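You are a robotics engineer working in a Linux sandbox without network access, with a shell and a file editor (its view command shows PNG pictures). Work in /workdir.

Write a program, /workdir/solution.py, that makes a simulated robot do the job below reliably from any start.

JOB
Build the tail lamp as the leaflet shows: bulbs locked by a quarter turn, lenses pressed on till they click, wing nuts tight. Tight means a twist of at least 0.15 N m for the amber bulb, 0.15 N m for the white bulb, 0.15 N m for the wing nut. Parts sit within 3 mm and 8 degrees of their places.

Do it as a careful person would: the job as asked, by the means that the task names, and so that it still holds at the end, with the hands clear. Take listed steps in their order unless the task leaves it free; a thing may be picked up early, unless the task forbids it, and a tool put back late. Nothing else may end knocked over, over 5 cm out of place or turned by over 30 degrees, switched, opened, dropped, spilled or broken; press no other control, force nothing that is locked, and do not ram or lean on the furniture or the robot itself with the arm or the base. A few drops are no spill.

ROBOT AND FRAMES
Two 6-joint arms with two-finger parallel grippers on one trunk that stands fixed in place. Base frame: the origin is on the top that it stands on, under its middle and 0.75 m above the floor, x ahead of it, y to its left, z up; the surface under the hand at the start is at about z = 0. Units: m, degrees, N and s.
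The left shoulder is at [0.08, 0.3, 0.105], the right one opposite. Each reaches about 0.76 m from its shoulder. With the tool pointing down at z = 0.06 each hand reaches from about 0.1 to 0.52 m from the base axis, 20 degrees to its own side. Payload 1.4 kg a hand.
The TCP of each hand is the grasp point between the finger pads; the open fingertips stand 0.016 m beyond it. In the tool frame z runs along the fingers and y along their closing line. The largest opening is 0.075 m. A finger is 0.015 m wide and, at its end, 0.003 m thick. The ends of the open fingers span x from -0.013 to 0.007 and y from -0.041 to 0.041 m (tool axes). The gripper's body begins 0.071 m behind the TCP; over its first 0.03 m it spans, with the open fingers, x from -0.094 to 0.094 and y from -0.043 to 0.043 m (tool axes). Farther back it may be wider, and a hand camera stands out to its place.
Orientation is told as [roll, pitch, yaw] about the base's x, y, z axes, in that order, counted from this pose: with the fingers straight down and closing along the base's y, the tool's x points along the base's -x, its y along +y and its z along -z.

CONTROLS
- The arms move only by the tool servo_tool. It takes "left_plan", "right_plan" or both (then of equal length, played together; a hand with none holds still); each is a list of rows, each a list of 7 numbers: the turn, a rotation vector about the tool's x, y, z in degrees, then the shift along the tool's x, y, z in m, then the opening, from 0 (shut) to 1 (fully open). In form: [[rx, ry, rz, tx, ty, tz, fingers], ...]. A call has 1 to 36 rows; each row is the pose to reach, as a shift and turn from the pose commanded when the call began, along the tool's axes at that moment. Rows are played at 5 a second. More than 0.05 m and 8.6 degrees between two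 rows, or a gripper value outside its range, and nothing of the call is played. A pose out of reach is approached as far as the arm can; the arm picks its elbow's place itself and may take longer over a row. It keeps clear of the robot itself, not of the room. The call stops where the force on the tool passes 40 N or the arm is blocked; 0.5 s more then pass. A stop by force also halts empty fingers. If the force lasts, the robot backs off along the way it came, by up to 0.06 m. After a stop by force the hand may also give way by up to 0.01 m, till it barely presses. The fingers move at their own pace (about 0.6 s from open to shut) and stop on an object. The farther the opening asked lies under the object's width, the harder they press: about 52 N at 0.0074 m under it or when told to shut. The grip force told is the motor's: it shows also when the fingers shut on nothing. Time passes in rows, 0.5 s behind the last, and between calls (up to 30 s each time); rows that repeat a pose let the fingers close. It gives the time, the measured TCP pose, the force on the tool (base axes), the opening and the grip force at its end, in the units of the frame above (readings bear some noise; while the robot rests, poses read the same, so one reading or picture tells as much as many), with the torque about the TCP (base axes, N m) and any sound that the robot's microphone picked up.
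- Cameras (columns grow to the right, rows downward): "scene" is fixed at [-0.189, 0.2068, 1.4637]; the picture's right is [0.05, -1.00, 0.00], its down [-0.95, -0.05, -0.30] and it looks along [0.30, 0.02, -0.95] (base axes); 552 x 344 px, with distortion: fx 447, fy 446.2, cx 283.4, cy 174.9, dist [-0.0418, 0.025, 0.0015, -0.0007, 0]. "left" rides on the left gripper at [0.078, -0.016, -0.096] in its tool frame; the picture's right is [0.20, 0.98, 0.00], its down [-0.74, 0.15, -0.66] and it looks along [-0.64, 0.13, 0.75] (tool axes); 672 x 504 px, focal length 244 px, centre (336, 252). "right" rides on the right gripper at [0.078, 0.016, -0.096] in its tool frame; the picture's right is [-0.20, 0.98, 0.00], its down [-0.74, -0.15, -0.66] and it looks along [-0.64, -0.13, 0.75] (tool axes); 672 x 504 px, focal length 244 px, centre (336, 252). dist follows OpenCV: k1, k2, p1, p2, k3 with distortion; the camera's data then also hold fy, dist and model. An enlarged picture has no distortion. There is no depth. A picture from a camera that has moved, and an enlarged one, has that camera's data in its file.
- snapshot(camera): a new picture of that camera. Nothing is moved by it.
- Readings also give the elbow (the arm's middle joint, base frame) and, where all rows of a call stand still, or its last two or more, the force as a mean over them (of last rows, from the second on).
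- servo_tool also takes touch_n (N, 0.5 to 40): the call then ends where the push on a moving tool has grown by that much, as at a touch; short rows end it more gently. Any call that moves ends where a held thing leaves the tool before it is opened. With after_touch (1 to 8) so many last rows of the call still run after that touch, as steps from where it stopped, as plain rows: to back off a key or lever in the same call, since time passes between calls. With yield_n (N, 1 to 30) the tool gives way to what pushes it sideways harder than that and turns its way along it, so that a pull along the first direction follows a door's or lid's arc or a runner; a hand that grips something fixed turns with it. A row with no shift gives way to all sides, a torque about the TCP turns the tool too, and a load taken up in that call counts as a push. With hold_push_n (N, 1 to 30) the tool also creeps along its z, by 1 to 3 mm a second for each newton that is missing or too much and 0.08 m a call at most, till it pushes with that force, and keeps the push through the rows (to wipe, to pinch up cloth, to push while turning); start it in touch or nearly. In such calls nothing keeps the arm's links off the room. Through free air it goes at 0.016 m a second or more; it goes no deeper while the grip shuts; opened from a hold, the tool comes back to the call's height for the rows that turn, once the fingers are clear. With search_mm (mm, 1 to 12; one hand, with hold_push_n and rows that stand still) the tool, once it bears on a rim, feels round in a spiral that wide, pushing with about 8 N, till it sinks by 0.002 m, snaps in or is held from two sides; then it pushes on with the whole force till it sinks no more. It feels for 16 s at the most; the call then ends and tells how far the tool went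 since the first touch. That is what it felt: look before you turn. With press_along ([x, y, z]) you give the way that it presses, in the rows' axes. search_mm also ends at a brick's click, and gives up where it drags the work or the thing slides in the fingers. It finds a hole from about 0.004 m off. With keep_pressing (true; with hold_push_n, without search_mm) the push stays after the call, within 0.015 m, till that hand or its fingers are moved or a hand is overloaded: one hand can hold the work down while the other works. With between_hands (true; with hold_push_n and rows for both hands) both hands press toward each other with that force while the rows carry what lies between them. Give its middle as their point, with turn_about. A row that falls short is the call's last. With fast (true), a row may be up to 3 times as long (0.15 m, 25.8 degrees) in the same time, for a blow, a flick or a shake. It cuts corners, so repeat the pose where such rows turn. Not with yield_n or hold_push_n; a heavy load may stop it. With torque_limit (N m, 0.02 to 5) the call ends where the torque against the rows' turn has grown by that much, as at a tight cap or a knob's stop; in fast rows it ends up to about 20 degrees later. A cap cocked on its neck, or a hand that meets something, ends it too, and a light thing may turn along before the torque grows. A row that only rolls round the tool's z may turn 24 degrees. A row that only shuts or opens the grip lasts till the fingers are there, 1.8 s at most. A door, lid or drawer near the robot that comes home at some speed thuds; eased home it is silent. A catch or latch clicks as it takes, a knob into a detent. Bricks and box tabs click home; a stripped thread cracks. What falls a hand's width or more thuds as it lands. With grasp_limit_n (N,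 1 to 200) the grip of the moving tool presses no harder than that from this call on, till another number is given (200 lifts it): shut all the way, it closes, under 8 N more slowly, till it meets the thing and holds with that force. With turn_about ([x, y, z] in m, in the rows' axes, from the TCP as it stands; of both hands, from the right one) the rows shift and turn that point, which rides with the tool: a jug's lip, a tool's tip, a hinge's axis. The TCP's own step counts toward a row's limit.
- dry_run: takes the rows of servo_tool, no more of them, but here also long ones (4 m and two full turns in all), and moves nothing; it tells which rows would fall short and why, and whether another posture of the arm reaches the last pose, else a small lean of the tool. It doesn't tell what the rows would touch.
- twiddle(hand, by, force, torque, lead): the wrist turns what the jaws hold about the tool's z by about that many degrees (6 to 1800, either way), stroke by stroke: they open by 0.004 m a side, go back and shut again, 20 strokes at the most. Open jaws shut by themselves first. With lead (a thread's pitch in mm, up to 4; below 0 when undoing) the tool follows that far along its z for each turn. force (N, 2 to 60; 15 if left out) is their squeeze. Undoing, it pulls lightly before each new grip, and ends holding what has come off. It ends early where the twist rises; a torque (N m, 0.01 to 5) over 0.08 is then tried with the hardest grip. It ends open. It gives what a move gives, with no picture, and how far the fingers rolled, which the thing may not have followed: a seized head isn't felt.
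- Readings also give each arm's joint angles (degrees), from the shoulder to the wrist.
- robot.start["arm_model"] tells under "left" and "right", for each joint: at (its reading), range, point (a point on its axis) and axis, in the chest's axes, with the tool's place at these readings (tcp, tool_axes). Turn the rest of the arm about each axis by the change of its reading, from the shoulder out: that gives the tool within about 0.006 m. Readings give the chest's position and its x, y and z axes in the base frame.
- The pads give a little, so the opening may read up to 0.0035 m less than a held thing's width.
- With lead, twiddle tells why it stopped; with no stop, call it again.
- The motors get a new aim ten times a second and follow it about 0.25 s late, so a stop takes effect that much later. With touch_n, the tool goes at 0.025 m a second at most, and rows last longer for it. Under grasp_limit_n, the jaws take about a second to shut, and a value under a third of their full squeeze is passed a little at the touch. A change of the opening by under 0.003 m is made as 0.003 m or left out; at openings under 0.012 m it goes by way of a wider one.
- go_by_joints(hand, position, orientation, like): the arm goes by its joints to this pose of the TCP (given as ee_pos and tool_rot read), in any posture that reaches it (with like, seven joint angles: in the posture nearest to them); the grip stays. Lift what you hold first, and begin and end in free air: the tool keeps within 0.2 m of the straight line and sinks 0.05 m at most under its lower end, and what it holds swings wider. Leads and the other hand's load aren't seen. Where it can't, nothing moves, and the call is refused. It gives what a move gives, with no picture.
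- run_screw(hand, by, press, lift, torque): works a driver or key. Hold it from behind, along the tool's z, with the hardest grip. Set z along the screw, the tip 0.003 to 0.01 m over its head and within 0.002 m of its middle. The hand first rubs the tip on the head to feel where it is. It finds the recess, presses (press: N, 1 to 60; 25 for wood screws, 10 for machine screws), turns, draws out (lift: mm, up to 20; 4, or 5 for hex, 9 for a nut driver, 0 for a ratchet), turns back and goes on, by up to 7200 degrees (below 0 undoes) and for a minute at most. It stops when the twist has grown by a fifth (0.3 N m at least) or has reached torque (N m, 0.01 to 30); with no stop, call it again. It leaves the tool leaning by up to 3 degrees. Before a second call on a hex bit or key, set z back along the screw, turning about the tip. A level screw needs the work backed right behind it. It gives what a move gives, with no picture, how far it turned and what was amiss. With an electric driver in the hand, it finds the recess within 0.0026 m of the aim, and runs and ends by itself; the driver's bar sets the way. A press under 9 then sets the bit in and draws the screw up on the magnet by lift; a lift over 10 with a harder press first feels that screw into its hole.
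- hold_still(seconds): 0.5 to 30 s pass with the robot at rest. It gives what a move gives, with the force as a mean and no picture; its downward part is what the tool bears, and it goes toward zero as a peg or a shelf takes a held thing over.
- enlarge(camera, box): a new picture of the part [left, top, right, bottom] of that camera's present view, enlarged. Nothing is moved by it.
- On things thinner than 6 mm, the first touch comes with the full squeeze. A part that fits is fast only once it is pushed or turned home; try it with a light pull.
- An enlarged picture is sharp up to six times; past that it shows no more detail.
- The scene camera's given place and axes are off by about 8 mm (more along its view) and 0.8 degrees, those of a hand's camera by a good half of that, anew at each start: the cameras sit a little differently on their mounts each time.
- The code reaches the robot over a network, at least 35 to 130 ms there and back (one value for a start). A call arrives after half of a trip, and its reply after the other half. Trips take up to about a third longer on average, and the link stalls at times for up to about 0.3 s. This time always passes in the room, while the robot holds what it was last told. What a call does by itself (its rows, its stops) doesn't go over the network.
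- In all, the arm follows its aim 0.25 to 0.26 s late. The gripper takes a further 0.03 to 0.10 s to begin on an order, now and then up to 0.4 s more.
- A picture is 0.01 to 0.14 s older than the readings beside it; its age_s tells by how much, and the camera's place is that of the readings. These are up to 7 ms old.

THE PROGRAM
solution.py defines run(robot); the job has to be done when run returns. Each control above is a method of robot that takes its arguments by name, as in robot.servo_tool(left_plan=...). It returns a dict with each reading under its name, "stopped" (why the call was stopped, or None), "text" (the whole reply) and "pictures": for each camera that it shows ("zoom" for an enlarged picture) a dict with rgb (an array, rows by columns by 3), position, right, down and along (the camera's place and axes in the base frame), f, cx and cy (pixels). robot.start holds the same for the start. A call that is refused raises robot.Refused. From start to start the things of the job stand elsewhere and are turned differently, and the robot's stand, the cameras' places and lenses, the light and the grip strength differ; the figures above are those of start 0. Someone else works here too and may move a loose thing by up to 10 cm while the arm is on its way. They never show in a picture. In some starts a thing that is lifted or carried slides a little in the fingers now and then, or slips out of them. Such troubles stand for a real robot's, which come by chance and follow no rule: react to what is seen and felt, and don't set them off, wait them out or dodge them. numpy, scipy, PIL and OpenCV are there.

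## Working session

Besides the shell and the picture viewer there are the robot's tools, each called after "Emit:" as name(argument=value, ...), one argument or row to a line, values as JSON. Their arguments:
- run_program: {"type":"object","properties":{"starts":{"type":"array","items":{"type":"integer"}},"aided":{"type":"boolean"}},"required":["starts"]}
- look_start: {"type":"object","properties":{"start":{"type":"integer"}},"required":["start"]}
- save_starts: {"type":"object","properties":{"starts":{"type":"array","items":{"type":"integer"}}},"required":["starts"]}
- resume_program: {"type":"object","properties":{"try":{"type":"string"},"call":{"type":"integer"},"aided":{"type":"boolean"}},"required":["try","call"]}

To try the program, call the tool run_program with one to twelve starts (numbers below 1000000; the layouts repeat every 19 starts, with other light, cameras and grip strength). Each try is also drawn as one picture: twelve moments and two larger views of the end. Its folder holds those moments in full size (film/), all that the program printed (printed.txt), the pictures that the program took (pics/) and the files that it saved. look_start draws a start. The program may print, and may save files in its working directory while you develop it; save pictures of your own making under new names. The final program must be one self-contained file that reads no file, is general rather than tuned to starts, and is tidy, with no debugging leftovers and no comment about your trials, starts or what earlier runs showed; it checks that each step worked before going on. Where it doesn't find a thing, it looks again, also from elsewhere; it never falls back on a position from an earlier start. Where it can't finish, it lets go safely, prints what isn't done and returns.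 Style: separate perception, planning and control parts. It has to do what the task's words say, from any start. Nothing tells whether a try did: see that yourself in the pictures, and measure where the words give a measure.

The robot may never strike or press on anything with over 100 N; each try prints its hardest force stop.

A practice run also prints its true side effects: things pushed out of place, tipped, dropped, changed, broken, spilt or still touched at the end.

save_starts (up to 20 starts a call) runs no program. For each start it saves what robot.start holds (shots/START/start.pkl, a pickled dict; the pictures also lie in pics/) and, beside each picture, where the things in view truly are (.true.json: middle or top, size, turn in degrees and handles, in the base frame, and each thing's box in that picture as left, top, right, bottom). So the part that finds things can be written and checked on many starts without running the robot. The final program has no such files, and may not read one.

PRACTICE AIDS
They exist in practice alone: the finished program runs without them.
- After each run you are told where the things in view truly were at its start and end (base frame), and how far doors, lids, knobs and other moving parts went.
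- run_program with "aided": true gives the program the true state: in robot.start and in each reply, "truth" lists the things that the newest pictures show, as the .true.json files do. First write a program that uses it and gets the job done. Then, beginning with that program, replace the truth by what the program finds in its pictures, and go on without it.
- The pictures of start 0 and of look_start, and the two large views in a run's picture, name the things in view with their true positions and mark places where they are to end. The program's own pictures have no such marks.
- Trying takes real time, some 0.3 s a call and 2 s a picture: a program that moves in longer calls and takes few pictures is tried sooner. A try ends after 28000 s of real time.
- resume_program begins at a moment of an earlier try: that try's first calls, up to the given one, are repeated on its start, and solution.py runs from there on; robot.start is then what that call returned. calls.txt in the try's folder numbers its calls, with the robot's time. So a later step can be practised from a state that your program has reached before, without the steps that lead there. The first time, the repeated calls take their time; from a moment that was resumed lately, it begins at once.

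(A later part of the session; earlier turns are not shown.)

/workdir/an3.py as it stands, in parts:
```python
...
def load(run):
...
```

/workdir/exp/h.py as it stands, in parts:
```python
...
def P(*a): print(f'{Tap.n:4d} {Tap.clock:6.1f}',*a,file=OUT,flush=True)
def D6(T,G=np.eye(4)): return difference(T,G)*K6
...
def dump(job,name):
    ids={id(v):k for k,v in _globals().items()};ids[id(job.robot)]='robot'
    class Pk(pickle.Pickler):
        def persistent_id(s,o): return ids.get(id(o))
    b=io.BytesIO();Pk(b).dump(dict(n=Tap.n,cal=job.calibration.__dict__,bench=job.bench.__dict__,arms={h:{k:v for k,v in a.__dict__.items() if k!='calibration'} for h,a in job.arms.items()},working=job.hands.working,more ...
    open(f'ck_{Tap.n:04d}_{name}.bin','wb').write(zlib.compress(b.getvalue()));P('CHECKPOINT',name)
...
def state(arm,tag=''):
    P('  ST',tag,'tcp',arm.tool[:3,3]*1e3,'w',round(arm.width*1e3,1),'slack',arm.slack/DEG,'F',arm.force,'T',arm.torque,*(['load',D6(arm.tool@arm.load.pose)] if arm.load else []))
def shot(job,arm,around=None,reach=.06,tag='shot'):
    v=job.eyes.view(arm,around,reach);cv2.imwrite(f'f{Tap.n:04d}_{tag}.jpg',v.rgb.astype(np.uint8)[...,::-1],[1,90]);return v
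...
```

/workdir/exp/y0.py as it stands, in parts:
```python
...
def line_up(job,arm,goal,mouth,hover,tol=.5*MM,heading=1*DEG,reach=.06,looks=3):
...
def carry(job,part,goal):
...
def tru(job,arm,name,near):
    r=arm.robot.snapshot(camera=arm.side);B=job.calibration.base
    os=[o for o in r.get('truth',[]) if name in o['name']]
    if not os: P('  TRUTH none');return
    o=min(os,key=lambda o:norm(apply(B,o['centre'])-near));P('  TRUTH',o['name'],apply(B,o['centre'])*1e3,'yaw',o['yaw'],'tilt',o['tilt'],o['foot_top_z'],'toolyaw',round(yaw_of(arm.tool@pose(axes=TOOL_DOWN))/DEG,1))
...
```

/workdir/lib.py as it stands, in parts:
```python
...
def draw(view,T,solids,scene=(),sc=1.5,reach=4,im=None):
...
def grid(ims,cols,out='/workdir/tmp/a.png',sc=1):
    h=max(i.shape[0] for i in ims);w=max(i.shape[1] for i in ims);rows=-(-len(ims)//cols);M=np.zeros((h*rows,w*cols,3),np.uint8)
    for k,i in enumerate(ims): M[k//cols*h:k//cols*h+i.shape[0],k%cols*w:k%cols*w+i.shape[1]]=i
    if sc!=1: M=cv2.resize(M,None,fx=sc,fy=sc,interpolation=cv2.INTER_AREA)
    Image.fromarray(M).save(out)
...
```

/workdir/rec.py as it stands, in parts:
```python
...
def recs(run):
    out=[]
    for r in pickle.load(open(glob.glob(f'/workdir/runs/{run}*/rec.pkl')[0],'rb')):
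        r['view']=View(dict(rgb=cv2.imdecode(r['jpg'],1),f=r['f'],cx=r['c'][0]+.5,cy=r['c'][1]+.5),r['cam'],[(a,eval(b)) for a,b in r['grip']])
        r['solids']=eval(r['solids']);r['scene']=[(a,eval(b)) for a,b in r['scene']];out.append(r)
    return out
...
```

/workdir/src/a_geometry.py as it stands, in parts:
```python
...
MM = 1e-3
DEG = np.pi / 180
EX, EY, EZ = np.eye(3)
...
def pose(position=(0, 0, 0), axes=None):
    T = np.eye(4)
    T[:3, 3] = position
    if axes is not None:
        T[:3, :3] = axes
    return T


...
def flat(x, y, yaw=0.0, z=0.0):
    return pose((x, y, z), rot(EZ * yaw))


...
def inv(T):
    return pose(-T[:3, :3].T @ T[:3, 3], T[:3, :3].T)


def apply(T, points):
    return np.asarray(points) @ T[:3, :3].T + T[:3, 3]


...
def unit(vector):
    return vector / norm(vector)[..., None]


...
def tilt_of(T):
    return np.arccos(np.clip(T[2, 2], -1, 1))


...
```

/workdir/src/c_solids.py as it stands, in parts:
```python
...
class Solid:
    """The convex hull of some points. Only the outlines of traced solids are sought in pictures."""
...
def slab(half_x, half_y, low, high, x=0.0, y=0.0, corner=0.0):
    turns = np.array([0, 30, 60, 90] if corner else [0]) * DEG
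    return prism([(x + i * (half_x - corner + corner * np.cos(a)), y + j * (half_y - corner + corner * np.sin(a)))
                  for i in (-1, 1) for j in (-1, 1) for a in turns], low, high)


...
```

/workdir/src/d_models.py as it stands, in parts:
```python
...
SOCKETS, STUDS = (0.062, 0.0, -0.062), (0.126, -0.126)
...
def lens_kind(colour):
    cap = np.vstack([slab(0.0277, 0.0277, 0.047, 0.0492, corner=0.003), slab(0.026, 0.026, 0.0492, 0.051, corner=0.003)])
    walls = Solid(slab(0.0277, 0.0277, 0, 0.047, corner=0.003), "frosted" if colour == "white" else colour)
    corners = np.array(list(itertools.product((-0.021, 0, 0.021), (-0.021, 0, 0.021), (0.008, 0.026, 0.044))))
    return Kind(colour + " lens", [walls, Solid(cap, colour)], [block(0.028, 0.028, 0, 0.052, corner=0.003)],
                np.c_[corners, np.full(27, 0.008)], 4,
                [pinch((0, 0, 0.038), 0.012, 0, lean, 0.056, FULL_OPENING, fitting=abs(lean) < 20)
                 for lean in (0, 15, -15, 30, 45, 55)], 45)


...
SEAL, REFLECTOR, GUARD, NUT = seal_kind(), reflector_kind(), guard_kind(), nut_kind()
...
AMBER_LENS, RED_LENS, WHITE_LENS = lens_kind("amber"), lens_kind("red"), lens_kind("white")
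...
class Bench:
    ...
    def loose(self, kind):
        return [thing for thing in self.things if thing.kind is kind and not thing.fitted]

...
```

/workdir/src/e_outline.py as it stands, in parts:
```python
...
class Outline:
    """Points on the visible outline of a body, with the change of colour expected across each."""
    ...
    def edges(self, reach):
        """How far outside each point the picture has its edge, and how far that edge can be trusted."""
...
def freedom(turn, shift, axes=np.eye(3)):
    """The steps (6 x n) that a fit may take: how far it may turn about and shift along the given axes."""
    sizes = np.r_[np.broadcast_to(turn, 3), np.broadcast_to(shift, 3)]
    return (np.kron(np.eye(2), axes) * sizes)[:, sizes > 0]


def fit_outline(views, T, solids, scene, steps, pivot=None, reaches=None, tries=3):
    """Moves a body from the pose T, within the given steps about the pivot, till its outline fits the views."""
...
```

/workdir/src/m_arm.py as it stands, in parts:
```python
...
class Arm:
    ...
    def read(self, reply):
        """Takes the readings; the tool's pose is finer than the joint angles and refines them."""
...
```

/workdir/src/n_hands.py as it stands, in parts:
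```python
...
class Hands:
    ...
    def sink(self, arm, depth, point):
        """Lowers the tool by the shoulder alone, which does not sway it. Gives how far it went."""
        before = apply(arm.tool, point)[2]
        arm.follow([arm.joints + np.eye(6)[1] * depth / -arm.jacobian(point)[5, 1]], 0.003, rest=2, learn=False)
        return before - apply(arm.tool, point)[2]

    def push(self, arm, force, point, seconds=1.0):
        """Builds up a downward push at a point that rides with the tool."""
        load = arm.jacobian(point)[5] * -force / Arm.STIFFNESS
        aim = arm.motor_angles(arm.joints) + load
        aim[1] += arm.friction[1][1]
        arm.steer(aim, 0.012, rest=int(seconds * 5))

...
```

```bash
cd /workdir && cat exp/h.py exp/y0.py exp/init_truth.py exp/truthmap.py mk.py build.py lib.py rec.py show.py; cat exp/y8.py exp/y7.py; cat t14.py
```

```text
import pickle,time,io,base64,zlib,traceback,re
np.set_printoptions(precision=2,suppress=True,linewidth=200)
K6=np.array([57.3]*3+[1e3]*3)
OUT=open('out.txt','w')
class Tap:
    n=0;clock=0;last=None
    def __init__(s,robot): s.r=robot;s.start=robot.start;s.Refused=robot.Refused
    def __getattr__(s,name):
        f=getattr(s.r,name)
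        def call(**kw):
            Tap.n+=1;r=f(**kw);Tap.clock=r.get('clock',Tap.clock);Tap.last=r
            extra=[l for l in r.get('text','').split('\n') if name not in('snapshot','enlarge') and l.strip() and not re.match(r'\s*(left|right|chest|clock|truth)',l)]
            if extra or r.get('stopped'): P('   <<',name,r.get('stopped'),' | '.join(extra)[:400])
            return r
        return call
def P(*a): print(f'{Tap.n:4d} {Tap.clock:6.1f}',*a,file=OUT,flush=True)
def D6(T,G=np.eye(4)): return difference(T,G)*K6
def _globals():
    g={}
    for k in KINDS.values():
        g['k'+k.name]=k
        for i,gr in enumerate(k.grasps): g[f'g{k.name}{i}']=gr
    g['HOUSING']=HOUSING
    for c in(Calibration,Arm,Bench,Thing,Load,Block,Solid,Grasp): g['c'+c.__name__]=c
    return g
def dump(job,name):
    ids={id(v):k for k,v in _globals().items()};ids[id(job.robot)]='robot'
    class Pk(pickle.Pickler):
        def persistent_id(s,o): return ids.get(id(o))
    b=io.BytesIO();Pk(b).dump(dict(n=Tap.n,cal=job.calibration.__dict__,bench=job.bench.__dict__,arms={h:{k:v for k,v in a.__dict__.items() if k!='calibration'} for h,a in job.arms.items()},working=job.hands.working,more=getattr(job,'more',None)))
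    open(f'ck_{Tap.n:04d}_{name}.bin','wb').write(zlib.compress(b.getvalue()));P('CHECKPOINT',name)
def restore(job,blob):
    g=_globals();g['robot']=job.robot
    class Up(pickle.Unpickler):
        def persistent_load(s,k): return g[k]
    d=Up(io.BytesIO(zlib.decompress(base64.b64decode(blob)))).load()
    Tap.n=d['n'];job.calibration.__dict__.update(d['cal']);job.bench.__dict__.update(d['bench']);job.hands.working=d['working'];job.more=d['more']
    for h,a in job.arms.items(): a.__dict__.update(d['arms'][h])
REC=[]
def skey(so):
    if so is HOUSING: return 'HOUSING'
    if so is PALM: return 'PALM'
    for k,f in FINGERS.items():
        if so is f: return f'FINGERS[{k}]'
    for n,k in KINDS.items():
        if so is k.solids: return f'KINDS[{n!r}].solids'
        if so is k.standing_solids: return f'KINDS[{n!r}].standing_solids'
    return '[]'
_fit=fit_outline;DRAW=[True]
def fit_outline(views,T,solids,scene,steps,pivot=None,reaches=None,**kw):
    f=_fit(views,T,solids,scene,steps,pivot,reaches,**kw)
    if DRAW[0]:
        name='housing' if solids is HOUSING else next((k.name.replace(' ','_') for k in KINDS.values() if solids is k.solids or solids is k.standing_solids),'other')
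        v=views[0];P('     fit',name,f.count,round(f.score,2),f.step*K6)
        REC.append(dict(n=Tap.n,name=name,jpg=cv2.imencode('.jpg',v.rgb.astype(np.uint8),[1,95])[1],f=v.focal,c=v.centre,cam=v.pose.copy(),grip=[(a,skey(b)) for a,b in v.gripper],T=T,solids=skey(solids),scene=[(a,skey(b)) for a,b in scene],steps=steps,pivot=pivot,out=f.pose,score=f.score))
        im=v.rgb.astype(np.uint8).copy();o=Outline(v,f.pose,solids,scene,4)
        if len(o.points):
            d,w=o.edges(4)
            for p,e,t in zip(o.pixels,d,w): cv2.circle(im,(int(p[0]*4),int(p[1]*4)),4,(0,0,255) if t>.3 and abs(e)<1.5 else (255,0,0),-1,shift=2)
        cv2.imwrite(f'f{Tap.n:04d}_{name}.jpg',im[...,::-1],[1,88])
    return f
def trace(cls,*names):
    for name in names:
        def wrap_(f,name=name):
            def g(*a,**k):
                try: r=f(*a,**k)
                except Trouble as e: P('  !!',name,e);raise
                P('  ',name,r if isinstance(r,(bool,float,np.floating,np.bool_,str,tuple)) else '');return r
            return g
        setattr(cls,name,wrap_(getattr(cls,name)))
def state(arm,tag=''):
    P('  ST',tag,'tcp',arm.tool[:3,3]*1e3,'w',round(arm.width*1e3,1),'slack',arm.slack/DEG,'F',arm.force,'T',arm.torque,*(['load',D6(arm.tool@arm.load.pose)] if arm.load else []))
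def shot(job,arm,around=None,reach=.06,tag='shot'):
    v=job.eyes.view(arm,around,reach);cv2.imwrite(f'f{Tap.n:04d}_{tag}.jpg',v.rgb.astype(np.uint8)[...,::-1],[1,90]);return v
def run(robot):
    job=Job(Tap(robot))
    try:
        if CK: restore(job,CK)
        experiment(job)
    except Exception: P(traceback.format_exc());print(traceback.format_exc()[-600:])
    P('END');pickle.dump(REC,open('rec.pkl','wb'))
trace(Hands,'take','close_on','sink','put_down');trace(Arm,'settle')
def sight(job,arm,at,reach=.06):
    job.eyes.anchor(arm,job.eyes.view(arm,at*(1,.6,0)+EZ*.03,.13));job.eyes.measure_load(arm);state(arm,'sight')
def line_up(job,arm,goal,mouth,hover,tol=.5*MM,heading=1*DEG,reach=.06,looks=3):
    load=arm.load;H=job.hands;at=apply(goal,load.part.kind.middle)+EZ*mouth/2
    def above(h):
        point=load.pose[:3,3];J=arm.jacobian(point)[:,1]
        return nudged(shifted(goal,EZ*mouth),J/J[5]*h)@inv(load.pose)
    H.travel_to(arm,shifted(goal@inv(load.pose),EZ*(mouth+hover)));sight(job,arm,at,reach)
    arm.glide(above(.004),.008,rest=2)
    for k in range(looks):
        sight(job,arm,at,reach);n=Tap.n
        arm.settle(above(.003),load.pose[:3,3],tol,heading=heading);state(arm,'settled')
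        if Tap.n==n: break
def carry(job,part,goal):
    for k in range(4):
        hop=job.planner.route(part,goal);P('HOP',part.kind.name,hop.arm.side,hop.final,D6(hop.source@hop.grasp.tool,pose(axes=TOOL_DOWN)),D6(hop.target@hop.grasp.tool,pose(axes=TOOL_DOWN)))
        twin=inv(part.pose)@hop.source
        job.hands.look_at(hop.arm,part.middle,hop.arm.joints_for(hop.source@hop.grasp.tool))
        job.eyes.measure(hop.arm,part,3*MM,3*DEG)
        job.hands.take(hop.arm,part,hop.grasp,part.pose@twin);state(hop.arm,'taken')
        if hop.final: return hop.arm,hop.target
        job.hands.put_down(hop.arm,hop.target)
def builtin(arm,rows=5,**kw):
    r=arm.robot.servo_tool(**{arm.side+'_plan':[[0,0,0,0,0,0,arm.opening/FULL_OPENING]]*rows},**kw);arm.read(r);arm.aim,arm.aim_known=arm.reading.copy(),False;return r
def height(arm): return (arm.tool@arm.load.pose)[2,3]
def insert(job,arm,goal,mouth,hover,forces,heading=1*DEG,reach=.06):
    pt=arm.load.pose[:3,3]
    for k in range(3):
        line_up(job,arm,goal,mouth,hover,tol=.4*MM,heading=heading,reach=reach)
        job.hands.sink(arm,.007,pt);state(arm,'sunk')
        for f in forces:
            if height(arm)<goal[2,3]+mouth-.003: return True
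            job.hands.push(arm,f,pt,.4);state(arm,f'push{f}')
        if height(arm)<goal[2,3]+mouth-.003: return True
        sight(job,arm,apply(goal,EZ*mouth),reach);arm.relax();job.hands.rise(arm,.012)
    raise Trouble('not in')
def check(job,arm,part,goal,reach=.06):
    v=job.eyes.view(arm,apply(goal,part.kind.middle),reach);part.pose=goal;job.eyes.anchor(arm,v)
    f=job.eyes.fit_part(arm,v,part,goal,freedom(1*DEG,1.5*MM));P('CHECK',part.kind.name,D6(f.pose,goal));part.fitted=True
def nearest(job,kind,goal): return min(job.bench.loose(kind),key=lambda p:norm(p.pose[:3,3]-goal[:3,3]))
def tru(job,arm,name,near):
    r=arm.robot.snapshot(camera=arm.side);B=job.calibration.base
    os=[o for o in r.get('truth',[]) if name in o['name']]
    if not os: P('  TRUTH none');return
    o=min(os,key=lambda o:norm(apply(B,o['centre'])-near));P('  TRUTH',o['name'],apply(B,o['centre'])*1e3,'yaw',o['yaw'],'tilt',o['tilt'],o['foot_top_z'],'toolyaw',round(yaw_of(arm.tool@pose(axes=TOOL_DOWN))/DEG,1))
def twist(job,part,grasps,wanted,squeeze,lead,name,push=0):
    H=job.hands;arm,grasp,tools=job.planner.stroke(part,grasps,wanted);P('STROKE',arm.side,[g is grasp for g in grasps].index(True),len(tools)*7.5-7.5,round(yaw_of(tools[0]@pose(axes=TOOL_DOWN))/DEG))
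    arm.opening=grasp.opening;H.travel_to(arm,shifted(tools[0],EZ*.015));job.eyes.anchor(arm,job.eyes.view(arm,part.pose[:3,3],.07))
    arm.glide(tools[0],.008);arm.settle(tools[0],tolerance=1*MM,tries=3);arm.grip(0,squeeze);state(arm,'gripped');tru(job,arm,name,part.middle)
    T0=arm.tool;ax=part.pose[:3,3]
    for k in range(1,len(tools)):
        if k%3 and k<len(tools)-1: continue
        a=k*7.5*DEG;arm.glide(nudged(pose(ax),np.r_[0,0,-a,0,0,-lead*a/2/np.pi-push])@pose(-ax)@T0,learn=False,rest=1);state(arm,'turn')
        if np.abs(arm.slack[5])>2.6*DEG or arm.torque[2]>.4: break
    tru(job,arm,name,part.middle);done=difference(arm.tool,T0)[2]
    arm.relax();arm.grip(grasp.opening);H.rise(arm,.02);return done
def shapes(job,at,n,tag,reach=.05):
    for h,arm in job.arms.items():
        q=job.planner.outlooks(arm,at,(.06,.09),(0,.35,.7,-.3))
        if not len(q): continue
        pick=[0]
        while len(pick)<min(n,len(q)): pick.append(int(np.argmax(norm((q[:,None]-q[pick])*(1,1,1,1,1,.5)).min(1))))
        for qq in sorted(q[pick],key=lambda q:q[5]):
            job.hands.travel(arm,qq);job.eyes.anchor(arm,job.eyes.view(arm,EZ*.03,.13));v=job.eyes.view(arm,at,reach)
            REC.append(dict(n=Tap.n,name=tag,jpg=cv2.imencode('.jpg',v.rgb.astype(np.uint8),[1,97])[1],f=v.focal,c=v.centre,cam=v.pose.copy(),grip=[(a,skey(b)) for a,b in v.gripper],solids='[]',scene=[(a,skey(b)) for a,b in job.bench.scene()]))
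def init_truth(job):
    tr=job.robot.start['truth'];se=[o for o in tr if o['name']=='lens seal'][0]
    H=flat(*se['centre'][:2],np.radians(se['yaw']+90))@pose((-.125,-.115,0));job.calibration.start_from(inv(H))
    job.bench.things+=things_from_truth(tr,H)
    for a in job.arms.values(): job.hands.park(a)
    for h,arm in job.arms.items():
        q=np.vstack([job.planner.outlooks(arm,np.array((0,y,.03)),(.11,.14,.2),(0,.35,.7)) for y in(-.06,.06)])
        pick=[0]
        while len(pick)<min(6,len(q)): pick.append(int(np.argmax(norm((q[:,None]-q[pick])*(1,1,1,1,1,.5)).min(1))))
        for k,qq in enumerate(sorted(q[pick],key=lambda q:q[5])):
            job.hands.travel(arm,qq);job.eyes.anchor(arm,job.eyes.view(arm))
            if k==2: job.eyes.measure_fingertips(arm)
        for part in job.bench.things:
            if part.kind and min(SIDES,key=lambda k:norm(part.middle-job.calibration.foot(k)[:3,3]))==h and tilt_of(part.pose)>1 and job.hands.look_at(arm,part.middle):
                v=job.eyes.view(arm,part.middle,.04);DRAW[0]=False
                fs=[job.eyes.fit_part(arm,v,part,flat(*part.middle[:2],y)@flat(*-apply(part.kind.rests[0],part.kind.middle)[:2])@part.kind.rests[0],freedom((0,0,15*DEG),(.004,.004,0))) for y in np.arange(12)*30*DEG]
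                DRAW[0]=True;part.pose=max(fs,key=lambda f:f.score).pose;P(part.kind.name,np.array([f.score for f in fs]))
                part.pose=job.eyes.fit_part(arm,v,part,part.pose,freedom((0,0,2*DEG),(.001,.001,0))).pose
KINDS={'lens seal':SEAL,'reflector':REFLECTOR,'wire guard':GUARD,'wing nut':NUT,**{k.name:k for k in(AMBER_BULB,WHITE_BULB,AMBER_LENS,RED_LENS,WHITE_LENS)}}
def things_from_truth(tr,H):
    out=[]
    for o in tr:
        T=inv(H)@flat(*o['centre'][:2],o['yaw']*DEG);k=KINDS.get(o['name'])
        if k is None: out.append(Thing(T,blocks=[block(o['size'][0]/2,o['size'][1]/2,0,o['foot_top_z'][1])]));continue
        if k in(SEAL,GUARD): T=T@flat(0,0,np.pi/2)
        T=T@k.rests[0] if o['tilt']>45 else T@pose(EZ*max(0,o['foot_top_z'][0]))
        out.append(Thing(T,k))
    out.append(Thing(flat(.125,.115),blocks=[block(.03,.07,0,.004)]+[block(.034,.004,0,.012,y=y) for y in(-.054,.054)],solids=[Solid(slab(.03,.07,0,.004),'wood')]))
    out.append(Thing(flat(0,.295),blocks=[block(.078,.018,0,.016)],solids=[Solid(slab(.078,.018,0,.0155),'wood')]))
    out.append(Thing(flat(.174,0),blocks=[Block(pose(R0*.14+R1*.05,rot(EY*.47)),(.05,.29,.15)) for R0,R1 in[(rot(EY*.47)[:,2],rot(EY*.47)[:,0])]]))
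    return out
"""python3 mk.py exp/x.py [runs/NNN_startS ckname]: builds the experiment, optionally with a checkpoint."""
import sys,glob,base64,build
ck=None
if len(sys.argv)>2:
    f=sorted(glob.glob(glob.glob(f'runs/{sys.argv[2]}*')[0]+f'/ck_*{sys.argv[3]}*.bin'))[-1];print(f);ck=base64.b64encode(open(f,'rb').read()).decode()
s=build.build('exp/truthmap.py','exp/h.py','exp/init_truth.py','exp/y0.py',sys.argv[1])+f'\nCK={ck!r}\n'
compile(s,'solution.py','exec');open('solution.py','w').write(s)
import glob,sys
src=''.join(open(f).read() for f in sorted(glob.glob('/workdir/src/*.py')))
def build(*extra):
    return src+''.join('\n\n'+open('/workdir/'+e).read() for e in extra)
if __name__=='__main__':
    open('/workdir/solution.py','w').write(build(*sys.argv[1:]));compile(build(*sys.argv[1:]),'solution.py','exec')
import glob,pickle,json,time,sys
for _f in sorted(glob.glob('/workdir/src/*.py')): exec(compile(open(_f).read(),_f,'exec'))
from dev import start,truth,loadpic
from PIL import Image
np.set_printoptions(precision=2,suppress=True,linewidth=170)
K6=np.array([57.3]*3+[1e3]*3)
def draw(view,T,solids,scene=(),sc=1.5,reach=4,im=None):
    if im is None: im=cv2.resize(view.rgb.astype(np.uint8),None,fx=sc,fy=sc,interpolation=cv2.INTER_CUBIC)
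    o=Outline(view,T,solids,scene,4)
    if len(o.points):
        d,w=o.edges(reach)
        for p,e,t in zip(o.pixels,d,w):
            q=(p+.5)*sc-.5
            cv2.circle(im,(int(q[0]*4),int(q[1]*4)),4,(0,0,255) if t>.3 and abs(e)<1.5 else (255,0,0),-1,shift=2)
    return im
def grid(ims,cols,out='/workdir/tmp/a.png',sc=1):
    h=max(i.shape[0] for i in ims);w=max(i.shape[1] for i in ims);rows=-(-len(ims)//cols);M=np.zeros((h*rows,w*cols,3),np.uint8)
    for k,i in enumerate(ims): M[k//cols*h:k//cols*h+i.shape[0],k%cols*w:k%cols*w+i.shape[1]]=i
    if sc!=1: M=cv2.resize(M,None,fx=sc,fy=sc,interpolation=cv2.INTER_AREA)
    Image.fromarray(M).save(out)
def truth_housing(tr):
    s=[o for o in tr if o['name']=='lens seal'][0]
    return flat(*s['centre'][:2],np.radians(s['yaw']+90))@pose((-.125,-.115,0))
from lib import *
exec(open('/workdir/exp/truthmap.py').read())
def recs(run):
    out=[]
    for r in pickle.load(open(glob.glob(f'/workdir/runs/{run}*/rec.pkl')[0],'rb')):
        r['view']=View(dict(rgb=cv2.imdecode(r['jpg'],1),f=r['f'],cx=r['c'][0]+.5,cy=r['c'][1]+.5),r['cam'],[(a,eval(b)) for a,b in r['grip']])
        r['solids']=eval(r['solids']);r['scene']=[(a,eval(b)) for a,b in r['scene']];out.append(r)
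    return out
def refit(r,**k): return fit_outline([r['view']],k.get('T',r['T']),r['solids'],r['scene'],k.get('steps',r['steps']),r['pivot'])
"""python3 show.py RUN cols scale pattern...  -> tmp/a.png"""
import sys,glob,os
from PIL import Image,ImageDraw
r=glob.glob(f'/workdir/runs/{sys.argv[1]}*')[0];cols=int(sys.argv[2]);sc=float(sys.argv[3]);fs=[]
for p in sys.argv[4:]:
    if '-' in p and p.replace('-','').isdigit():
        a,b=map(int,p.split('-'));fs+=[f for f in sorted(glob.glob(r+'/f[0-9]*.jpg')) if a<=int(os.path.basename(f)[1:].split('_')[0])<=b]
    else: fs+=sorted(glob.glob(f'{r}/{p}' if '/' in p else f'{r}/f*{p}*.jpg'))
w,h=int(672*sc),int(504*sc);M=Image.new('RGB',(w*cols,h*(-(-len(fs)//cols))));d=ImageDraw.Draw(M)
for k,f in enumerate(fs):
    im=Image.open(f).convert('RGB');s=min(w/im.width,h/im.height);M.paste(im.resize((int(im.width*s),int(im.height*s)),Image.LANCZOS),(k%cols*w,k//cols*h));d.text((k%cols*w+3,k//cols*h+3),os.path.basename(f)[:-4],fill=(255,0,255))
M.save('/workdir/tmp/a.png');print(len(fs))
def experiment(job):
    H=job.hands;arm=job.arms['right'];arm.opening=.02
    T=pose((0,-.062,.087+FINGERTIP),tool_axes(90*DEG));H.travel_to(arm,shifted(T,EZ*.02));job.eyes.anchor(arm,job.eyes.view(arm,EZ*.03,.13));arm.glide(shifted(T,EZ*.004),.008)
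    for f in(8,14,20,26):
        H.push(arm,f,(0,0,FINGERTIP),.6);state(arm,f'push{f}')
        if 'snap' in arm.said: break
    arm.relax();H.rise(arm,.025);arm.opening=.075
    shapes(job,np.array((0,0,.06)),4,'lensshape',.1);dump(job,'lenses')
    goal=flat(0,0,0,FLOOR);part=nearest(job,GUARD,goal)
    arm,goal=carry(job,part,shifted(goal,EZ*.001));goal[2,3]=FLOOR;pt=arm.load.pose[:3,3];dump(job,'held')
    line_up(job,arm,goal,.013,.05,tol=.4*MM,heading=.2*DEG);tru(job,arm,'guard',goal[:3,3]+EZ*.04);dump(job,'up')
    for k in range(2): H.sink(arm,.006,pt);state(arm,'sunk')
    for f in(3,6,10):
        H.push(arm,f,pt,.6);state(arm,f'push{f}');tru(job,arm,'guard',goal[:3,3]+EZ*.03)
    arm.relax();H.let_go(arm,.075);H.rise(arm,.035);check(job,arm,part,goal,.14);dump(job,'guard')
def experiment(job):
    H=job.hands;gs=[pinch((0,0,.033),.008,0,l,.026,.04) for l in(0,12,-12)]
    for part in [t for t in job.bench.things if t.kind in(AMBER_BULB,WHITE_BULB)]:
        twist(job,part,gs,120*DEG,25,.006,'bulb');part.pose[2,3]=.034
    dump(job,'turned');shapes(job,np.array((0,.062,.06)),3,'bulbshape',.035);dump(job,'shaped')
    for y,kind in zip(SOCKETS,(AMBER_LENS,RED_LENS,WHITE_LENS)):
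        goal=flat(0,y,0,.035);part=nearest(job,kind,goal)
        arm,goal=carry(job,part,shifted(goal,EZ*.001));goal[2,3]=.035;pt=arm.load.pose[:3,3];dump(job,'held')
        line_up(job,arm,goal,.011,.04,tol=.5*MM,heading=.7*DEG,reach=.08);tru(job,arm,'lens',goal[:3,3]+EZ*.04)
        for k in range(2): H.sink(arm,.006,pt);state(arm,'sunk')
        for f in(4,8,14,20,27):
            H.push(arm,f,pt,.6);state(arm,f'push{f}');tru(job,arm,'lens',goal[:3,3]+EZ*.03)
        arm.relax();H.let_go(arm,.066);H.rise(arm,.035);check(job,arm,part,goal,.08);dump(job,'lens')
from rec import *
R=[r for r in recs("022") if r['name']=='bulbshape'];ims=[];T=flat(0,.062,0,.034);Z=[];E=[]
for r in R:
    sc=[s for s in r['scene'] if s[1] is not AMBER_BULB.standing_solids];so=AMBER_BULB.standing_solids;v=r['view']
    f=fit_outline([v],T,so,sc,freedom(0,.002),apply(T,EZ*.03));ray=unit(apply(T,EZ*.03)-v.pose[:3,3]);print(ray,round(f.score,2),f.step[3:]*1e3,'along',round(f.step[3:]@ray*1e3,2))
    f=fit_outline([v],T,so,sc,freedom(0,(.0005,.0005,0),v.pose[:3,:3]),apply(T,EZ*.03))
    o=Outline(v,f.pose,so,sc,2);d,w=o.edges(6);d=d*o.depths/v.focal*1e3;L=apply(inv(f.pose),o.points)*1e3;k=(o.solid!=2)&(w>.5);Z+=list(L[k,2]);E+=list(d[k]);print('  rim',np.median(d[o.solid==2]) if (o.solid==2).any() else None,f.step[3:]*1e3)
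    ims.append(draw(v,f.pose,so,sc,1))
Z,E=np.array(Z),np.array(E)
for z in range(12,47,2): k=np.abs(Z-z)<1;print(z,k.sum(),np.median(E[k]).round(2) if k.any() else '',end=' | ')
grid(ims,3,sc=.75)
```

```bash
cd /workdir && cat > t16.py <<'E'
from rec import *
R=[r for r in recs("023") if r['name']=='lensshape'];ims=[]
print(len(R))
for r in R:
    v=r['view'];im=None
    for y,kind in zip(SOCKETS,(AMBER_LENS,RED_LENS,WHITE_LENS)):
        T=flat(0,y,0,.035);sc=[s for s in r['scene'] if s[1] is not kind.solids];so=kind.solids
        f=fit_outline([v],T,so,sc,freedom(0,.002),apply(T,EZ*.03));ray=unit(apply(T,EZ*.03)-v.pose[:3,3]);print(kind.name,ray,round(f.score,2),f.step[3:]*1e3,'along',round(f.step[3:]@ray*1e3,2))
        im=draw(v,T,so,sc,1,im=im)
    ims.append(im)
grid(ims,3,sc=.9)
E
python3 t16.py
```

```text
8
amber lens [-0.07  0.38 -0.92] 0.75 [ 0.3  -3.71 -1.22] along -0.32
red lens [-0.08  0.1  -0.99] 0.79 [-0.13  0.08 -1.26] along 1.27
white lens [-0.07 -0.22 -0.97] 0.63 [0.37 4.29 0.38] along -1.32
amber lens [ 0.83  0.37 -0.41] 0.74 [-0.51  0.05 -0.53] along -0.19
red lens [ 0.89  0.09 -0.44] 0.71 [ 0.09 -0.09 -0.86] along 0.45
white lens [ 0.88 -0.21 -0.43] 0.39 [-1.95  0.27 -0.13] along -1.71
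amber lens [ 0.66 -0.51 -0.56] 0.89 [-0.46  0.43  0.45] along -0.77
red lens [ 0.53 -0.72 -0.45] 0.82 [ 0.14 -0.26 -0.09] along 0.31
white lens [ 0.43 -0.83 -0.37] 0.79 [ 0.21 -0.87 -0.42] along 0.96
amber lens [-0.4   0.13 -0.91] 0.73 [-0.2  -0.19 -1.45] along 1.36
red lens [-0.39 -0.23 -0.89] 0.49 [ 0.21 -0.49 -2.52] along 2.27
white lens [-0.35 -0.52 -0.78] 0.95 [ 0.57  0.07 -0.97] along 0.53
amber lens [-0.1   0.67 -0.74] 0.99 [-0.49  1.16 -0.76] along 1.38
red lens [-0.11  0.44 -0.89] 0.88 [-0.68  1.02 -1.57] along 1.92
white lens [-0.13  0.1  -0.99] 0.87 [-0.38  1.5  -1.85] along 2.02
amber lens [ 0.26  0.91 -0.33] 0.73 [-0.38 -0.45  0.38] along -0.63
red lens [ 0.33  0.84 -0.42] 0.4 [ 0.84 -0.4  -0.22] along 0.03
white lens [ 0.43  0.71 -0.56] 0.76 [-0.54 -0.86  0.84] along -1.31
amber lens [ 0.89  0.19 -0.41] 0.73 [-0.36  0.09  0.89] along -0.67
red lens [ 0.9  -0.1  -0.42] 0.61 [ 0.65 -0.1   0.31] along 0.47
white lens [ 0.84 -0.38 -0.39] 0.67 [-0.39  0.29  0.92] along -0.79
amber lens [-0.07  0.15 -0.99] 0.94 [ 0.36 -0.93 -0.01] along -0.16
red lens [-0.07 -0.21 -0.98] 0.77 [ 0.25 -0.83 -0.53] along 0.67
white lens [-0.06 -0.5  -0.86] 1.0 [ 0.33 -0.86 -0.07] along 0.47
```

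View /workdir/tmp/a.png

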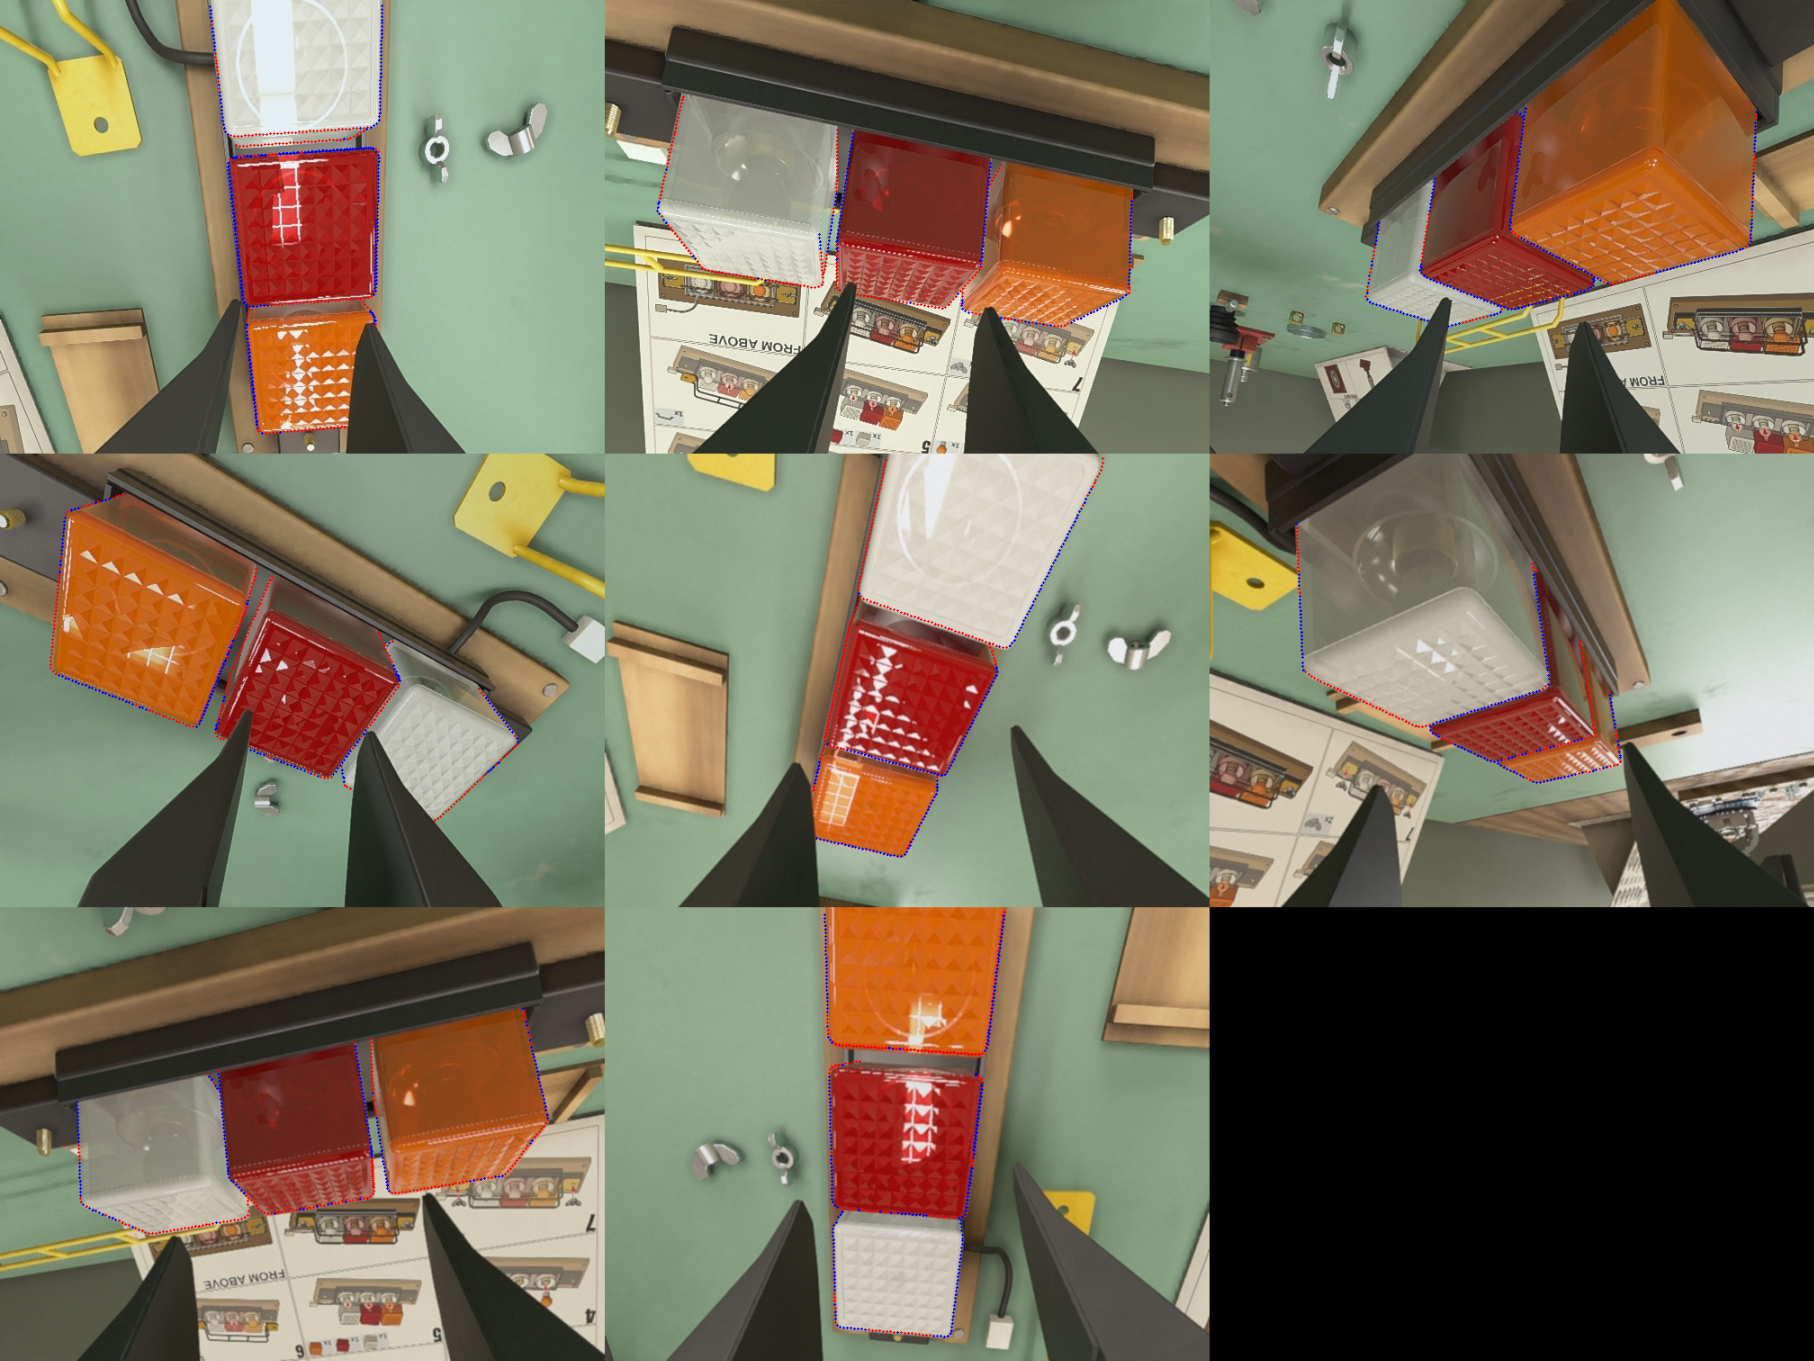

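```bash
cd /workdir && cat > t17.py <<'E'
from rec import *
R=[r for r in recs("023") if r['name']=='lensshape']
def model(colour,hw,cr,zs,top,inset):
    cap = np.vstack([slab(hw, hw, 0.046, zs, corner=cr), slab(hw-inset*.3, hw-inset*.3, zs, zs+(top-zs)*.7, corner=cr),slab(hw-inset, hw-inset, zs, top, corner=cr)])
    walls = Solid(slab(hw, hw, 0, 0.046, corner=cr), "frosted" if colour == "white" else colour)
    return [walls, Solid(cap, colour)]
def ev(p,show=False):
    E=[];ims=[];Ls=[]
    for r in R:
        v=r['view'];im=None
        Ts=[flat(0,y,0,.035) for y in SOCKETS];ms=[model(c,*p) for c in('amber','red','white')]
        base=[s for s in r['scene'] if s[1] not in(AMBER_LENS.solids,RED_LENS.solids,WHITE_LENS.solids)]
        for k in range(3):
            sc=base+[(Ts[j],ms[j]) for j in range(3) if j!=k]
            f=fit_outline([v],Ts[k],ms[k],sc,freedom(0,(.0006,.0006,0),v.pose[:3,:3]),apply(Ts[k],EZ*.03),reaches=[6,4,4],tries=1)
            o=Outline(v,f.pose,ms[k],sc,3);d,w=o.edges(7);d=d*o.depths/v.focal*1e3;L=apply(inv(f.pose),o.points)*1e3
            pull=o.pull()*(o.depths/v.focal)[:,None]
            Ls.append(np.c_[L,d,w,np.full(len(d),k),pull,o.solid])
            if show: im=draw(v,f.pose,ms[k],sc,1,im=im)
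        ims.append(im)
    if show: grid(ims,3,sc=.9)
    return np.vstack(Ls)
for p in [(.0277,.003,.0492,.051,.0017),(.0277,.003,.048,.0505,.002)]:
    A=ev(p);print(p)
    for k in range(3):
        a=A[(A[:,5]==k)&(A[:,4]>.5)]
        print(k,'vertical edges',np.median(a[(a[:,2]>8)&(a[:,2]<44),3]).round(2),end=' ')
        t=a[a[:,2]>45.5]
        for lo,hi in[(-1,0),(0,.3),(.3,.55),(.55,.8),(.8,1.1)]:
            m=(t[:,8]>lo)&(t[:,8]<=hi);print(f'| nz{lo},{hi}',m.sum(),np.median(t[m,3]).round(2) if m.any() else '',end=' ')
        print()
E
python3 t17.py
```

```text
(0.0277, 0.003, 0.0492, 0.051, 0.0017)
0 vertical edges 0.1 | nz-1,0 30 -0.02 | nz0,0.3 483 -0.06 | nz0.3,0.55 117 -0.35 | nz0.55,0.8 112 -0.2 | nz0.8,1.1 208 0.04 
1 vertical edges -0.08 | nz-1,0 26 -0.4 | nz0,0.3 598 -0.25 | nz0.3,0.55 142 -0.14 | nz0.55,0.8 87 -0.27 | nz0.8,1.1 118 -0.04 
2 vertical edges 0.26 | nz-1,0 30 0.0 | nz0,0.3 230 -0.1 | nz0.3,0.55 100 -0.31 | nz0.55,0.8 98 -0.08 | nz0.8,1.1 157 0.16 
(0.0277, 0.003, 0.048, 0.0505, 0.002)
0 vertical edges 0.13 | nz-1,0 25 0.12 | nz0,0.3 476 0.07 | nz0.3,0.55 138 -0.11 | nz0.55,0.8 111 -0.05 | nz0.8,1.1 209 0.12 
1 vertical edges -0.08 | nz-1,0 24 -0.22 | nz0,0.3 725 -0.07 | nz0.3,0.55 154 -0.05 | nz0.55,0.8 87 -0.2 | nz0.8,1.1 117 0.06 
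2 vertical edges 0.29 | nz-1,0 29 0.01 | nz0,0.3 224 -0.08 | nz0.3,0.55 103 -0.12 | nz0.55,0.8 98 0.03 | nz0.8,1.1 156 0.22 
```

```bash
cd /workdir && python3 - <<'E'
p='src/d_models.py';s=open(p).read()
old=s[s.index('    cap = np.vstack([slab(0.0277'):s.index('    corners = np.array(list(itertools')]
new='''    cap = np.vstack([slab(half, half, 0.046, top, corner=0.003)
                     for half, top in MM * np.array([(27.75, 48), (27.15, 49.9), (25.7, 50.7)])])
    walls = Solid(slab(0.02775, 0.02775, 0, 0.046, corner=0.003), "frosted" if colour == "white" else colour)
'''
open(p,'w').write(s.replace(old,new))
E
tail -30 runs/023*/out.txt; ls runs/023*/ | head -80; python3 show.py 023 3 .9 570-590
```

```text
 561  809.4   ST settled tcp [ -3.06  -0.05 119.8 ] w 65.1 slack [ 0.16  0.15  0.06  0.01  0.17 -0.05] F [-0.8  0.2 -1. ] T [-0.05 -0.02 -0.03] load [ 0.06 -0.3   0.19  0.07  0.06 48.18]
 562  809.4      fit housing 348 0.96 [-0.    0.01  0.05 -0.29  0.36 -0.12]
 563  809.4      fit guard 458 0.86 [-0.17  0.07 -0.08 -0.17 -0.1  -0.43]
 563  809.4      fit guard 458 0.86 [-0.17  0.12 -0.08 -0.14 -0.1  -0.49]
 563  809.4   ST sight tcp [ -2.77  -0.49 119.94] w 65.1 slack [ 0.16  0.15  0.06  0.01  0.17 -0.05] F [-0.8  0.2 -1. ] T [-0.05 -0.02 -0.03] load [ 0.06 -0.37  0.16  0.43 -0.39 48.35]
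 565  811.9    settle True
 565  811.9   ST settled tcp [ -2.59  -0.05 119.74] w 65.1 slack [ 0.24  0.12  0.05 -0.19  0.14  0.04] F [0.1 0.  0.4] T [-0.02 -0.02  0.02] load [ 0.28 -0.26 -0.1   0.47  0.31 48.14]
 566  811.9      fit housing 351 0.96 [ 0.01  0.02 -0.11  0.21 -0.08 -0.04]
 567  811.9      fit guard 460 0.86 [-0.17  0.1  -0.09 -0.16 -0.1  -0.45]
 567  811.9      fit guard 461 0.86 [-0.17  0.16 -0.08 -0.14 -0.1  -0.51]
 567  811.9   ST sight tcp [ -2.74   0.2  119.82] w 65.1 slack [ 0.24  0.12  0.05 -0.19  0.14  0.04] F [0.1 0.  0.4] T [-0.02 -0.02  0.02] load [ 0.26 -0.24  0.    0.33  0.55 48.21]
 567  811.9    settle True
 567  811.9   ST settled tcp [ -2.74   0.2  119.82] w 65.1 slack [ 0.24  0.12  0.05 -0.19  0.14  0.04] F [0.1 0.  0.4] T [-0.02 -0.02  0.02] load [ 0.26 -0.24  0.    0.33  0.55 48.21]
 568  811.9   TRUTH wire guard [-0.48 -1.45 80.  ] yaw -90.0 tilt 0 [0.047, 0.113] toolyaw -0.0
 568  811.9 CHECKPOINT up
 569  814.5    sink 0.005142655698365986
 569  814.5   ST sunk tcp [ -2.74   0.51 114.71] w 65.1 slack [ 0.2   0.87  0.08 -0.19  0.14  0.06] F [-0.6 -2.   0.1] T [-0.01  0.02  0.03] load [-0.31  0.31  0.05 -0.37  0.15 43.07]
 570  816.3    sink 0.004480483383138806
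 570  816.3   ST sunk tcp [ -2.16   0.41 110.24] w 65.1 slack [ 0.26  1.01  0.05 -0.1   0.15  0.09] F [-0.6 -0.8  1.2] T [-0.06  0.02  0.04] load [-0.76  0.73  0.02 -0.31 -0.52 38.59]
 571  817.7   ST push3 tcp [ -1.83   0.2  107.33] w 65.1 slack [ 0.05  1.16  0.46  0.11 -0.02  0.02] F [0.2 0.4 1.3] T [-0.03 -0.04  0.06] load [-1.05  0.98 -0.02 -0.3  -1.1  35.67]
 572  817.7   TRUTH wire guard [-0.48 -1.45 67.  ] yaw -90.0 tilt 1 [0.032, 0.102] toolyaw 0.2
 573  819.2   ST push6 tcp [ -1.87   1.33 105.93] w 65.1 slack [-0.04  2.21  0.97  0.3  -0.23 -0.01] F [ 0.3 -0.9  5.3] T [ 0.38 -0.09 -0.03] load [-0.92  1.06  0.03 -0.43  0.21 34.27]
 574  819.2   TRUTH wire guard [-0.5  -0.45 66.  ] yaw -90.0 tilt 1 [0.032, 0.101] toolyaw 0.3
 575  820.7   ST push10 tcp [ -2.91   1.76 104.37] w 65.1 slack [-0.07  3.2   1.76 -0.05 -0.28  0.01] F [-1.9 -2.5  7.6] T [ 0.63 -0.14  0.07] load [-1.05  1.36  0.14 -1.85  0.47 32.71]
 576  820.7   TRUTH wire guard [-0.5  -0.45 65.  ] yaw -90.0 tilt 1 [0.032, 0.099] toolyaw 0.4
 580  825.6      fit housing 354 0.92 [ 0.01 -0.07  0.06  0.12 -0.11 -0.14]
 580  825.6      fit guard 538 0.93 [-0.06 -0.48 -0.05  0.42  1.02  0.23]
 580  825.6 CHECK guard [-0.06 -0.48 -0.05  0.68  0.98  0.23]
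 580  825.6 CHECKPOINT guard
 580  825.6 END
calls.txt
ck_0544_lenses.bin
ck_0553_held.bin
ck_0568_up.bin
ck_0580_guard.bin
f0510_housing.jpg
f0519_housing.jpg
f0522_housing.jpg
f0525_housing.jpg
f0528_housing.jpg
f0534_housing.jpg
f0537_housing.jpg
f0540_housing.jpg
f0543_housing.jpg
f0546_guard.jpg
f0549_guard.jpg
f0555_housing.jpg
f0556_guard.jpg
f0558_housing.jpg
f0559_guard.jpg
f0562_housing.jpg
f0563_guard.jpg
f0566_housing.jpg
f0567_guard.jpg
f0580_guard.jpg
f0580_housing.jpg
film
film.png
out.txt
pics
printed.txt
rec.pkl
solution.py
2
```

View /workdir/tmp/a.png

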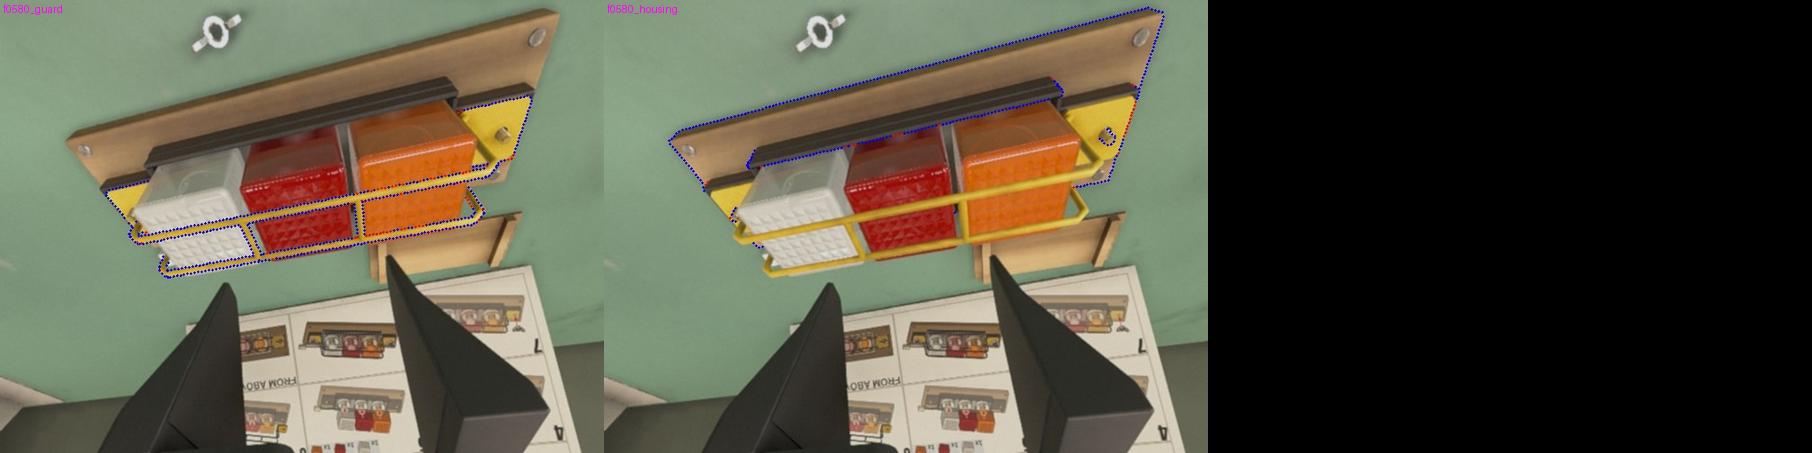

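```bash
cd /workdir && cat > exp/y9.py <<'E'
def experiment(job):
    H=job.hands
    nuts=job.bench.loose(NUT);[P('nut',D6(n.pose)) for n in nuts]
    part=min(nuts,key=lambda n:tilt_of(n.pose));goal=flat(0,-.126,0,.044)
    arm,goal=carry(job,part,goal);pt=arm.load.pose[:3,3];dump(job,'held')
    goal[2,3]=.04
    line_up(job,arm,goal,.005,.025,tol=.4*MM,heading=2*DEG);tru(job,arm,'nut',goal[:3,3]);shot(job,arm,goal[:3,3],.025);dump(job,'up')
    H.sink(arm,.007,pt);state(arm,'sunk');tru(job,arm,'nut',goal[:3,3]);shot(job,arm,goal[:3,3],.025)
    for f in(3,6):
        H.push(arm,f,pt,.6);state(arm,f'push{f}');tru(job,arm,'nut',goal[:3,3]);shot(job,arm,goal[:3,3],.025)
    dump(job,'on')
E
python3 mk.py exp/y9.py 023 guard
```

```text
runs/023_start17/ck_0580_guard.bin
```

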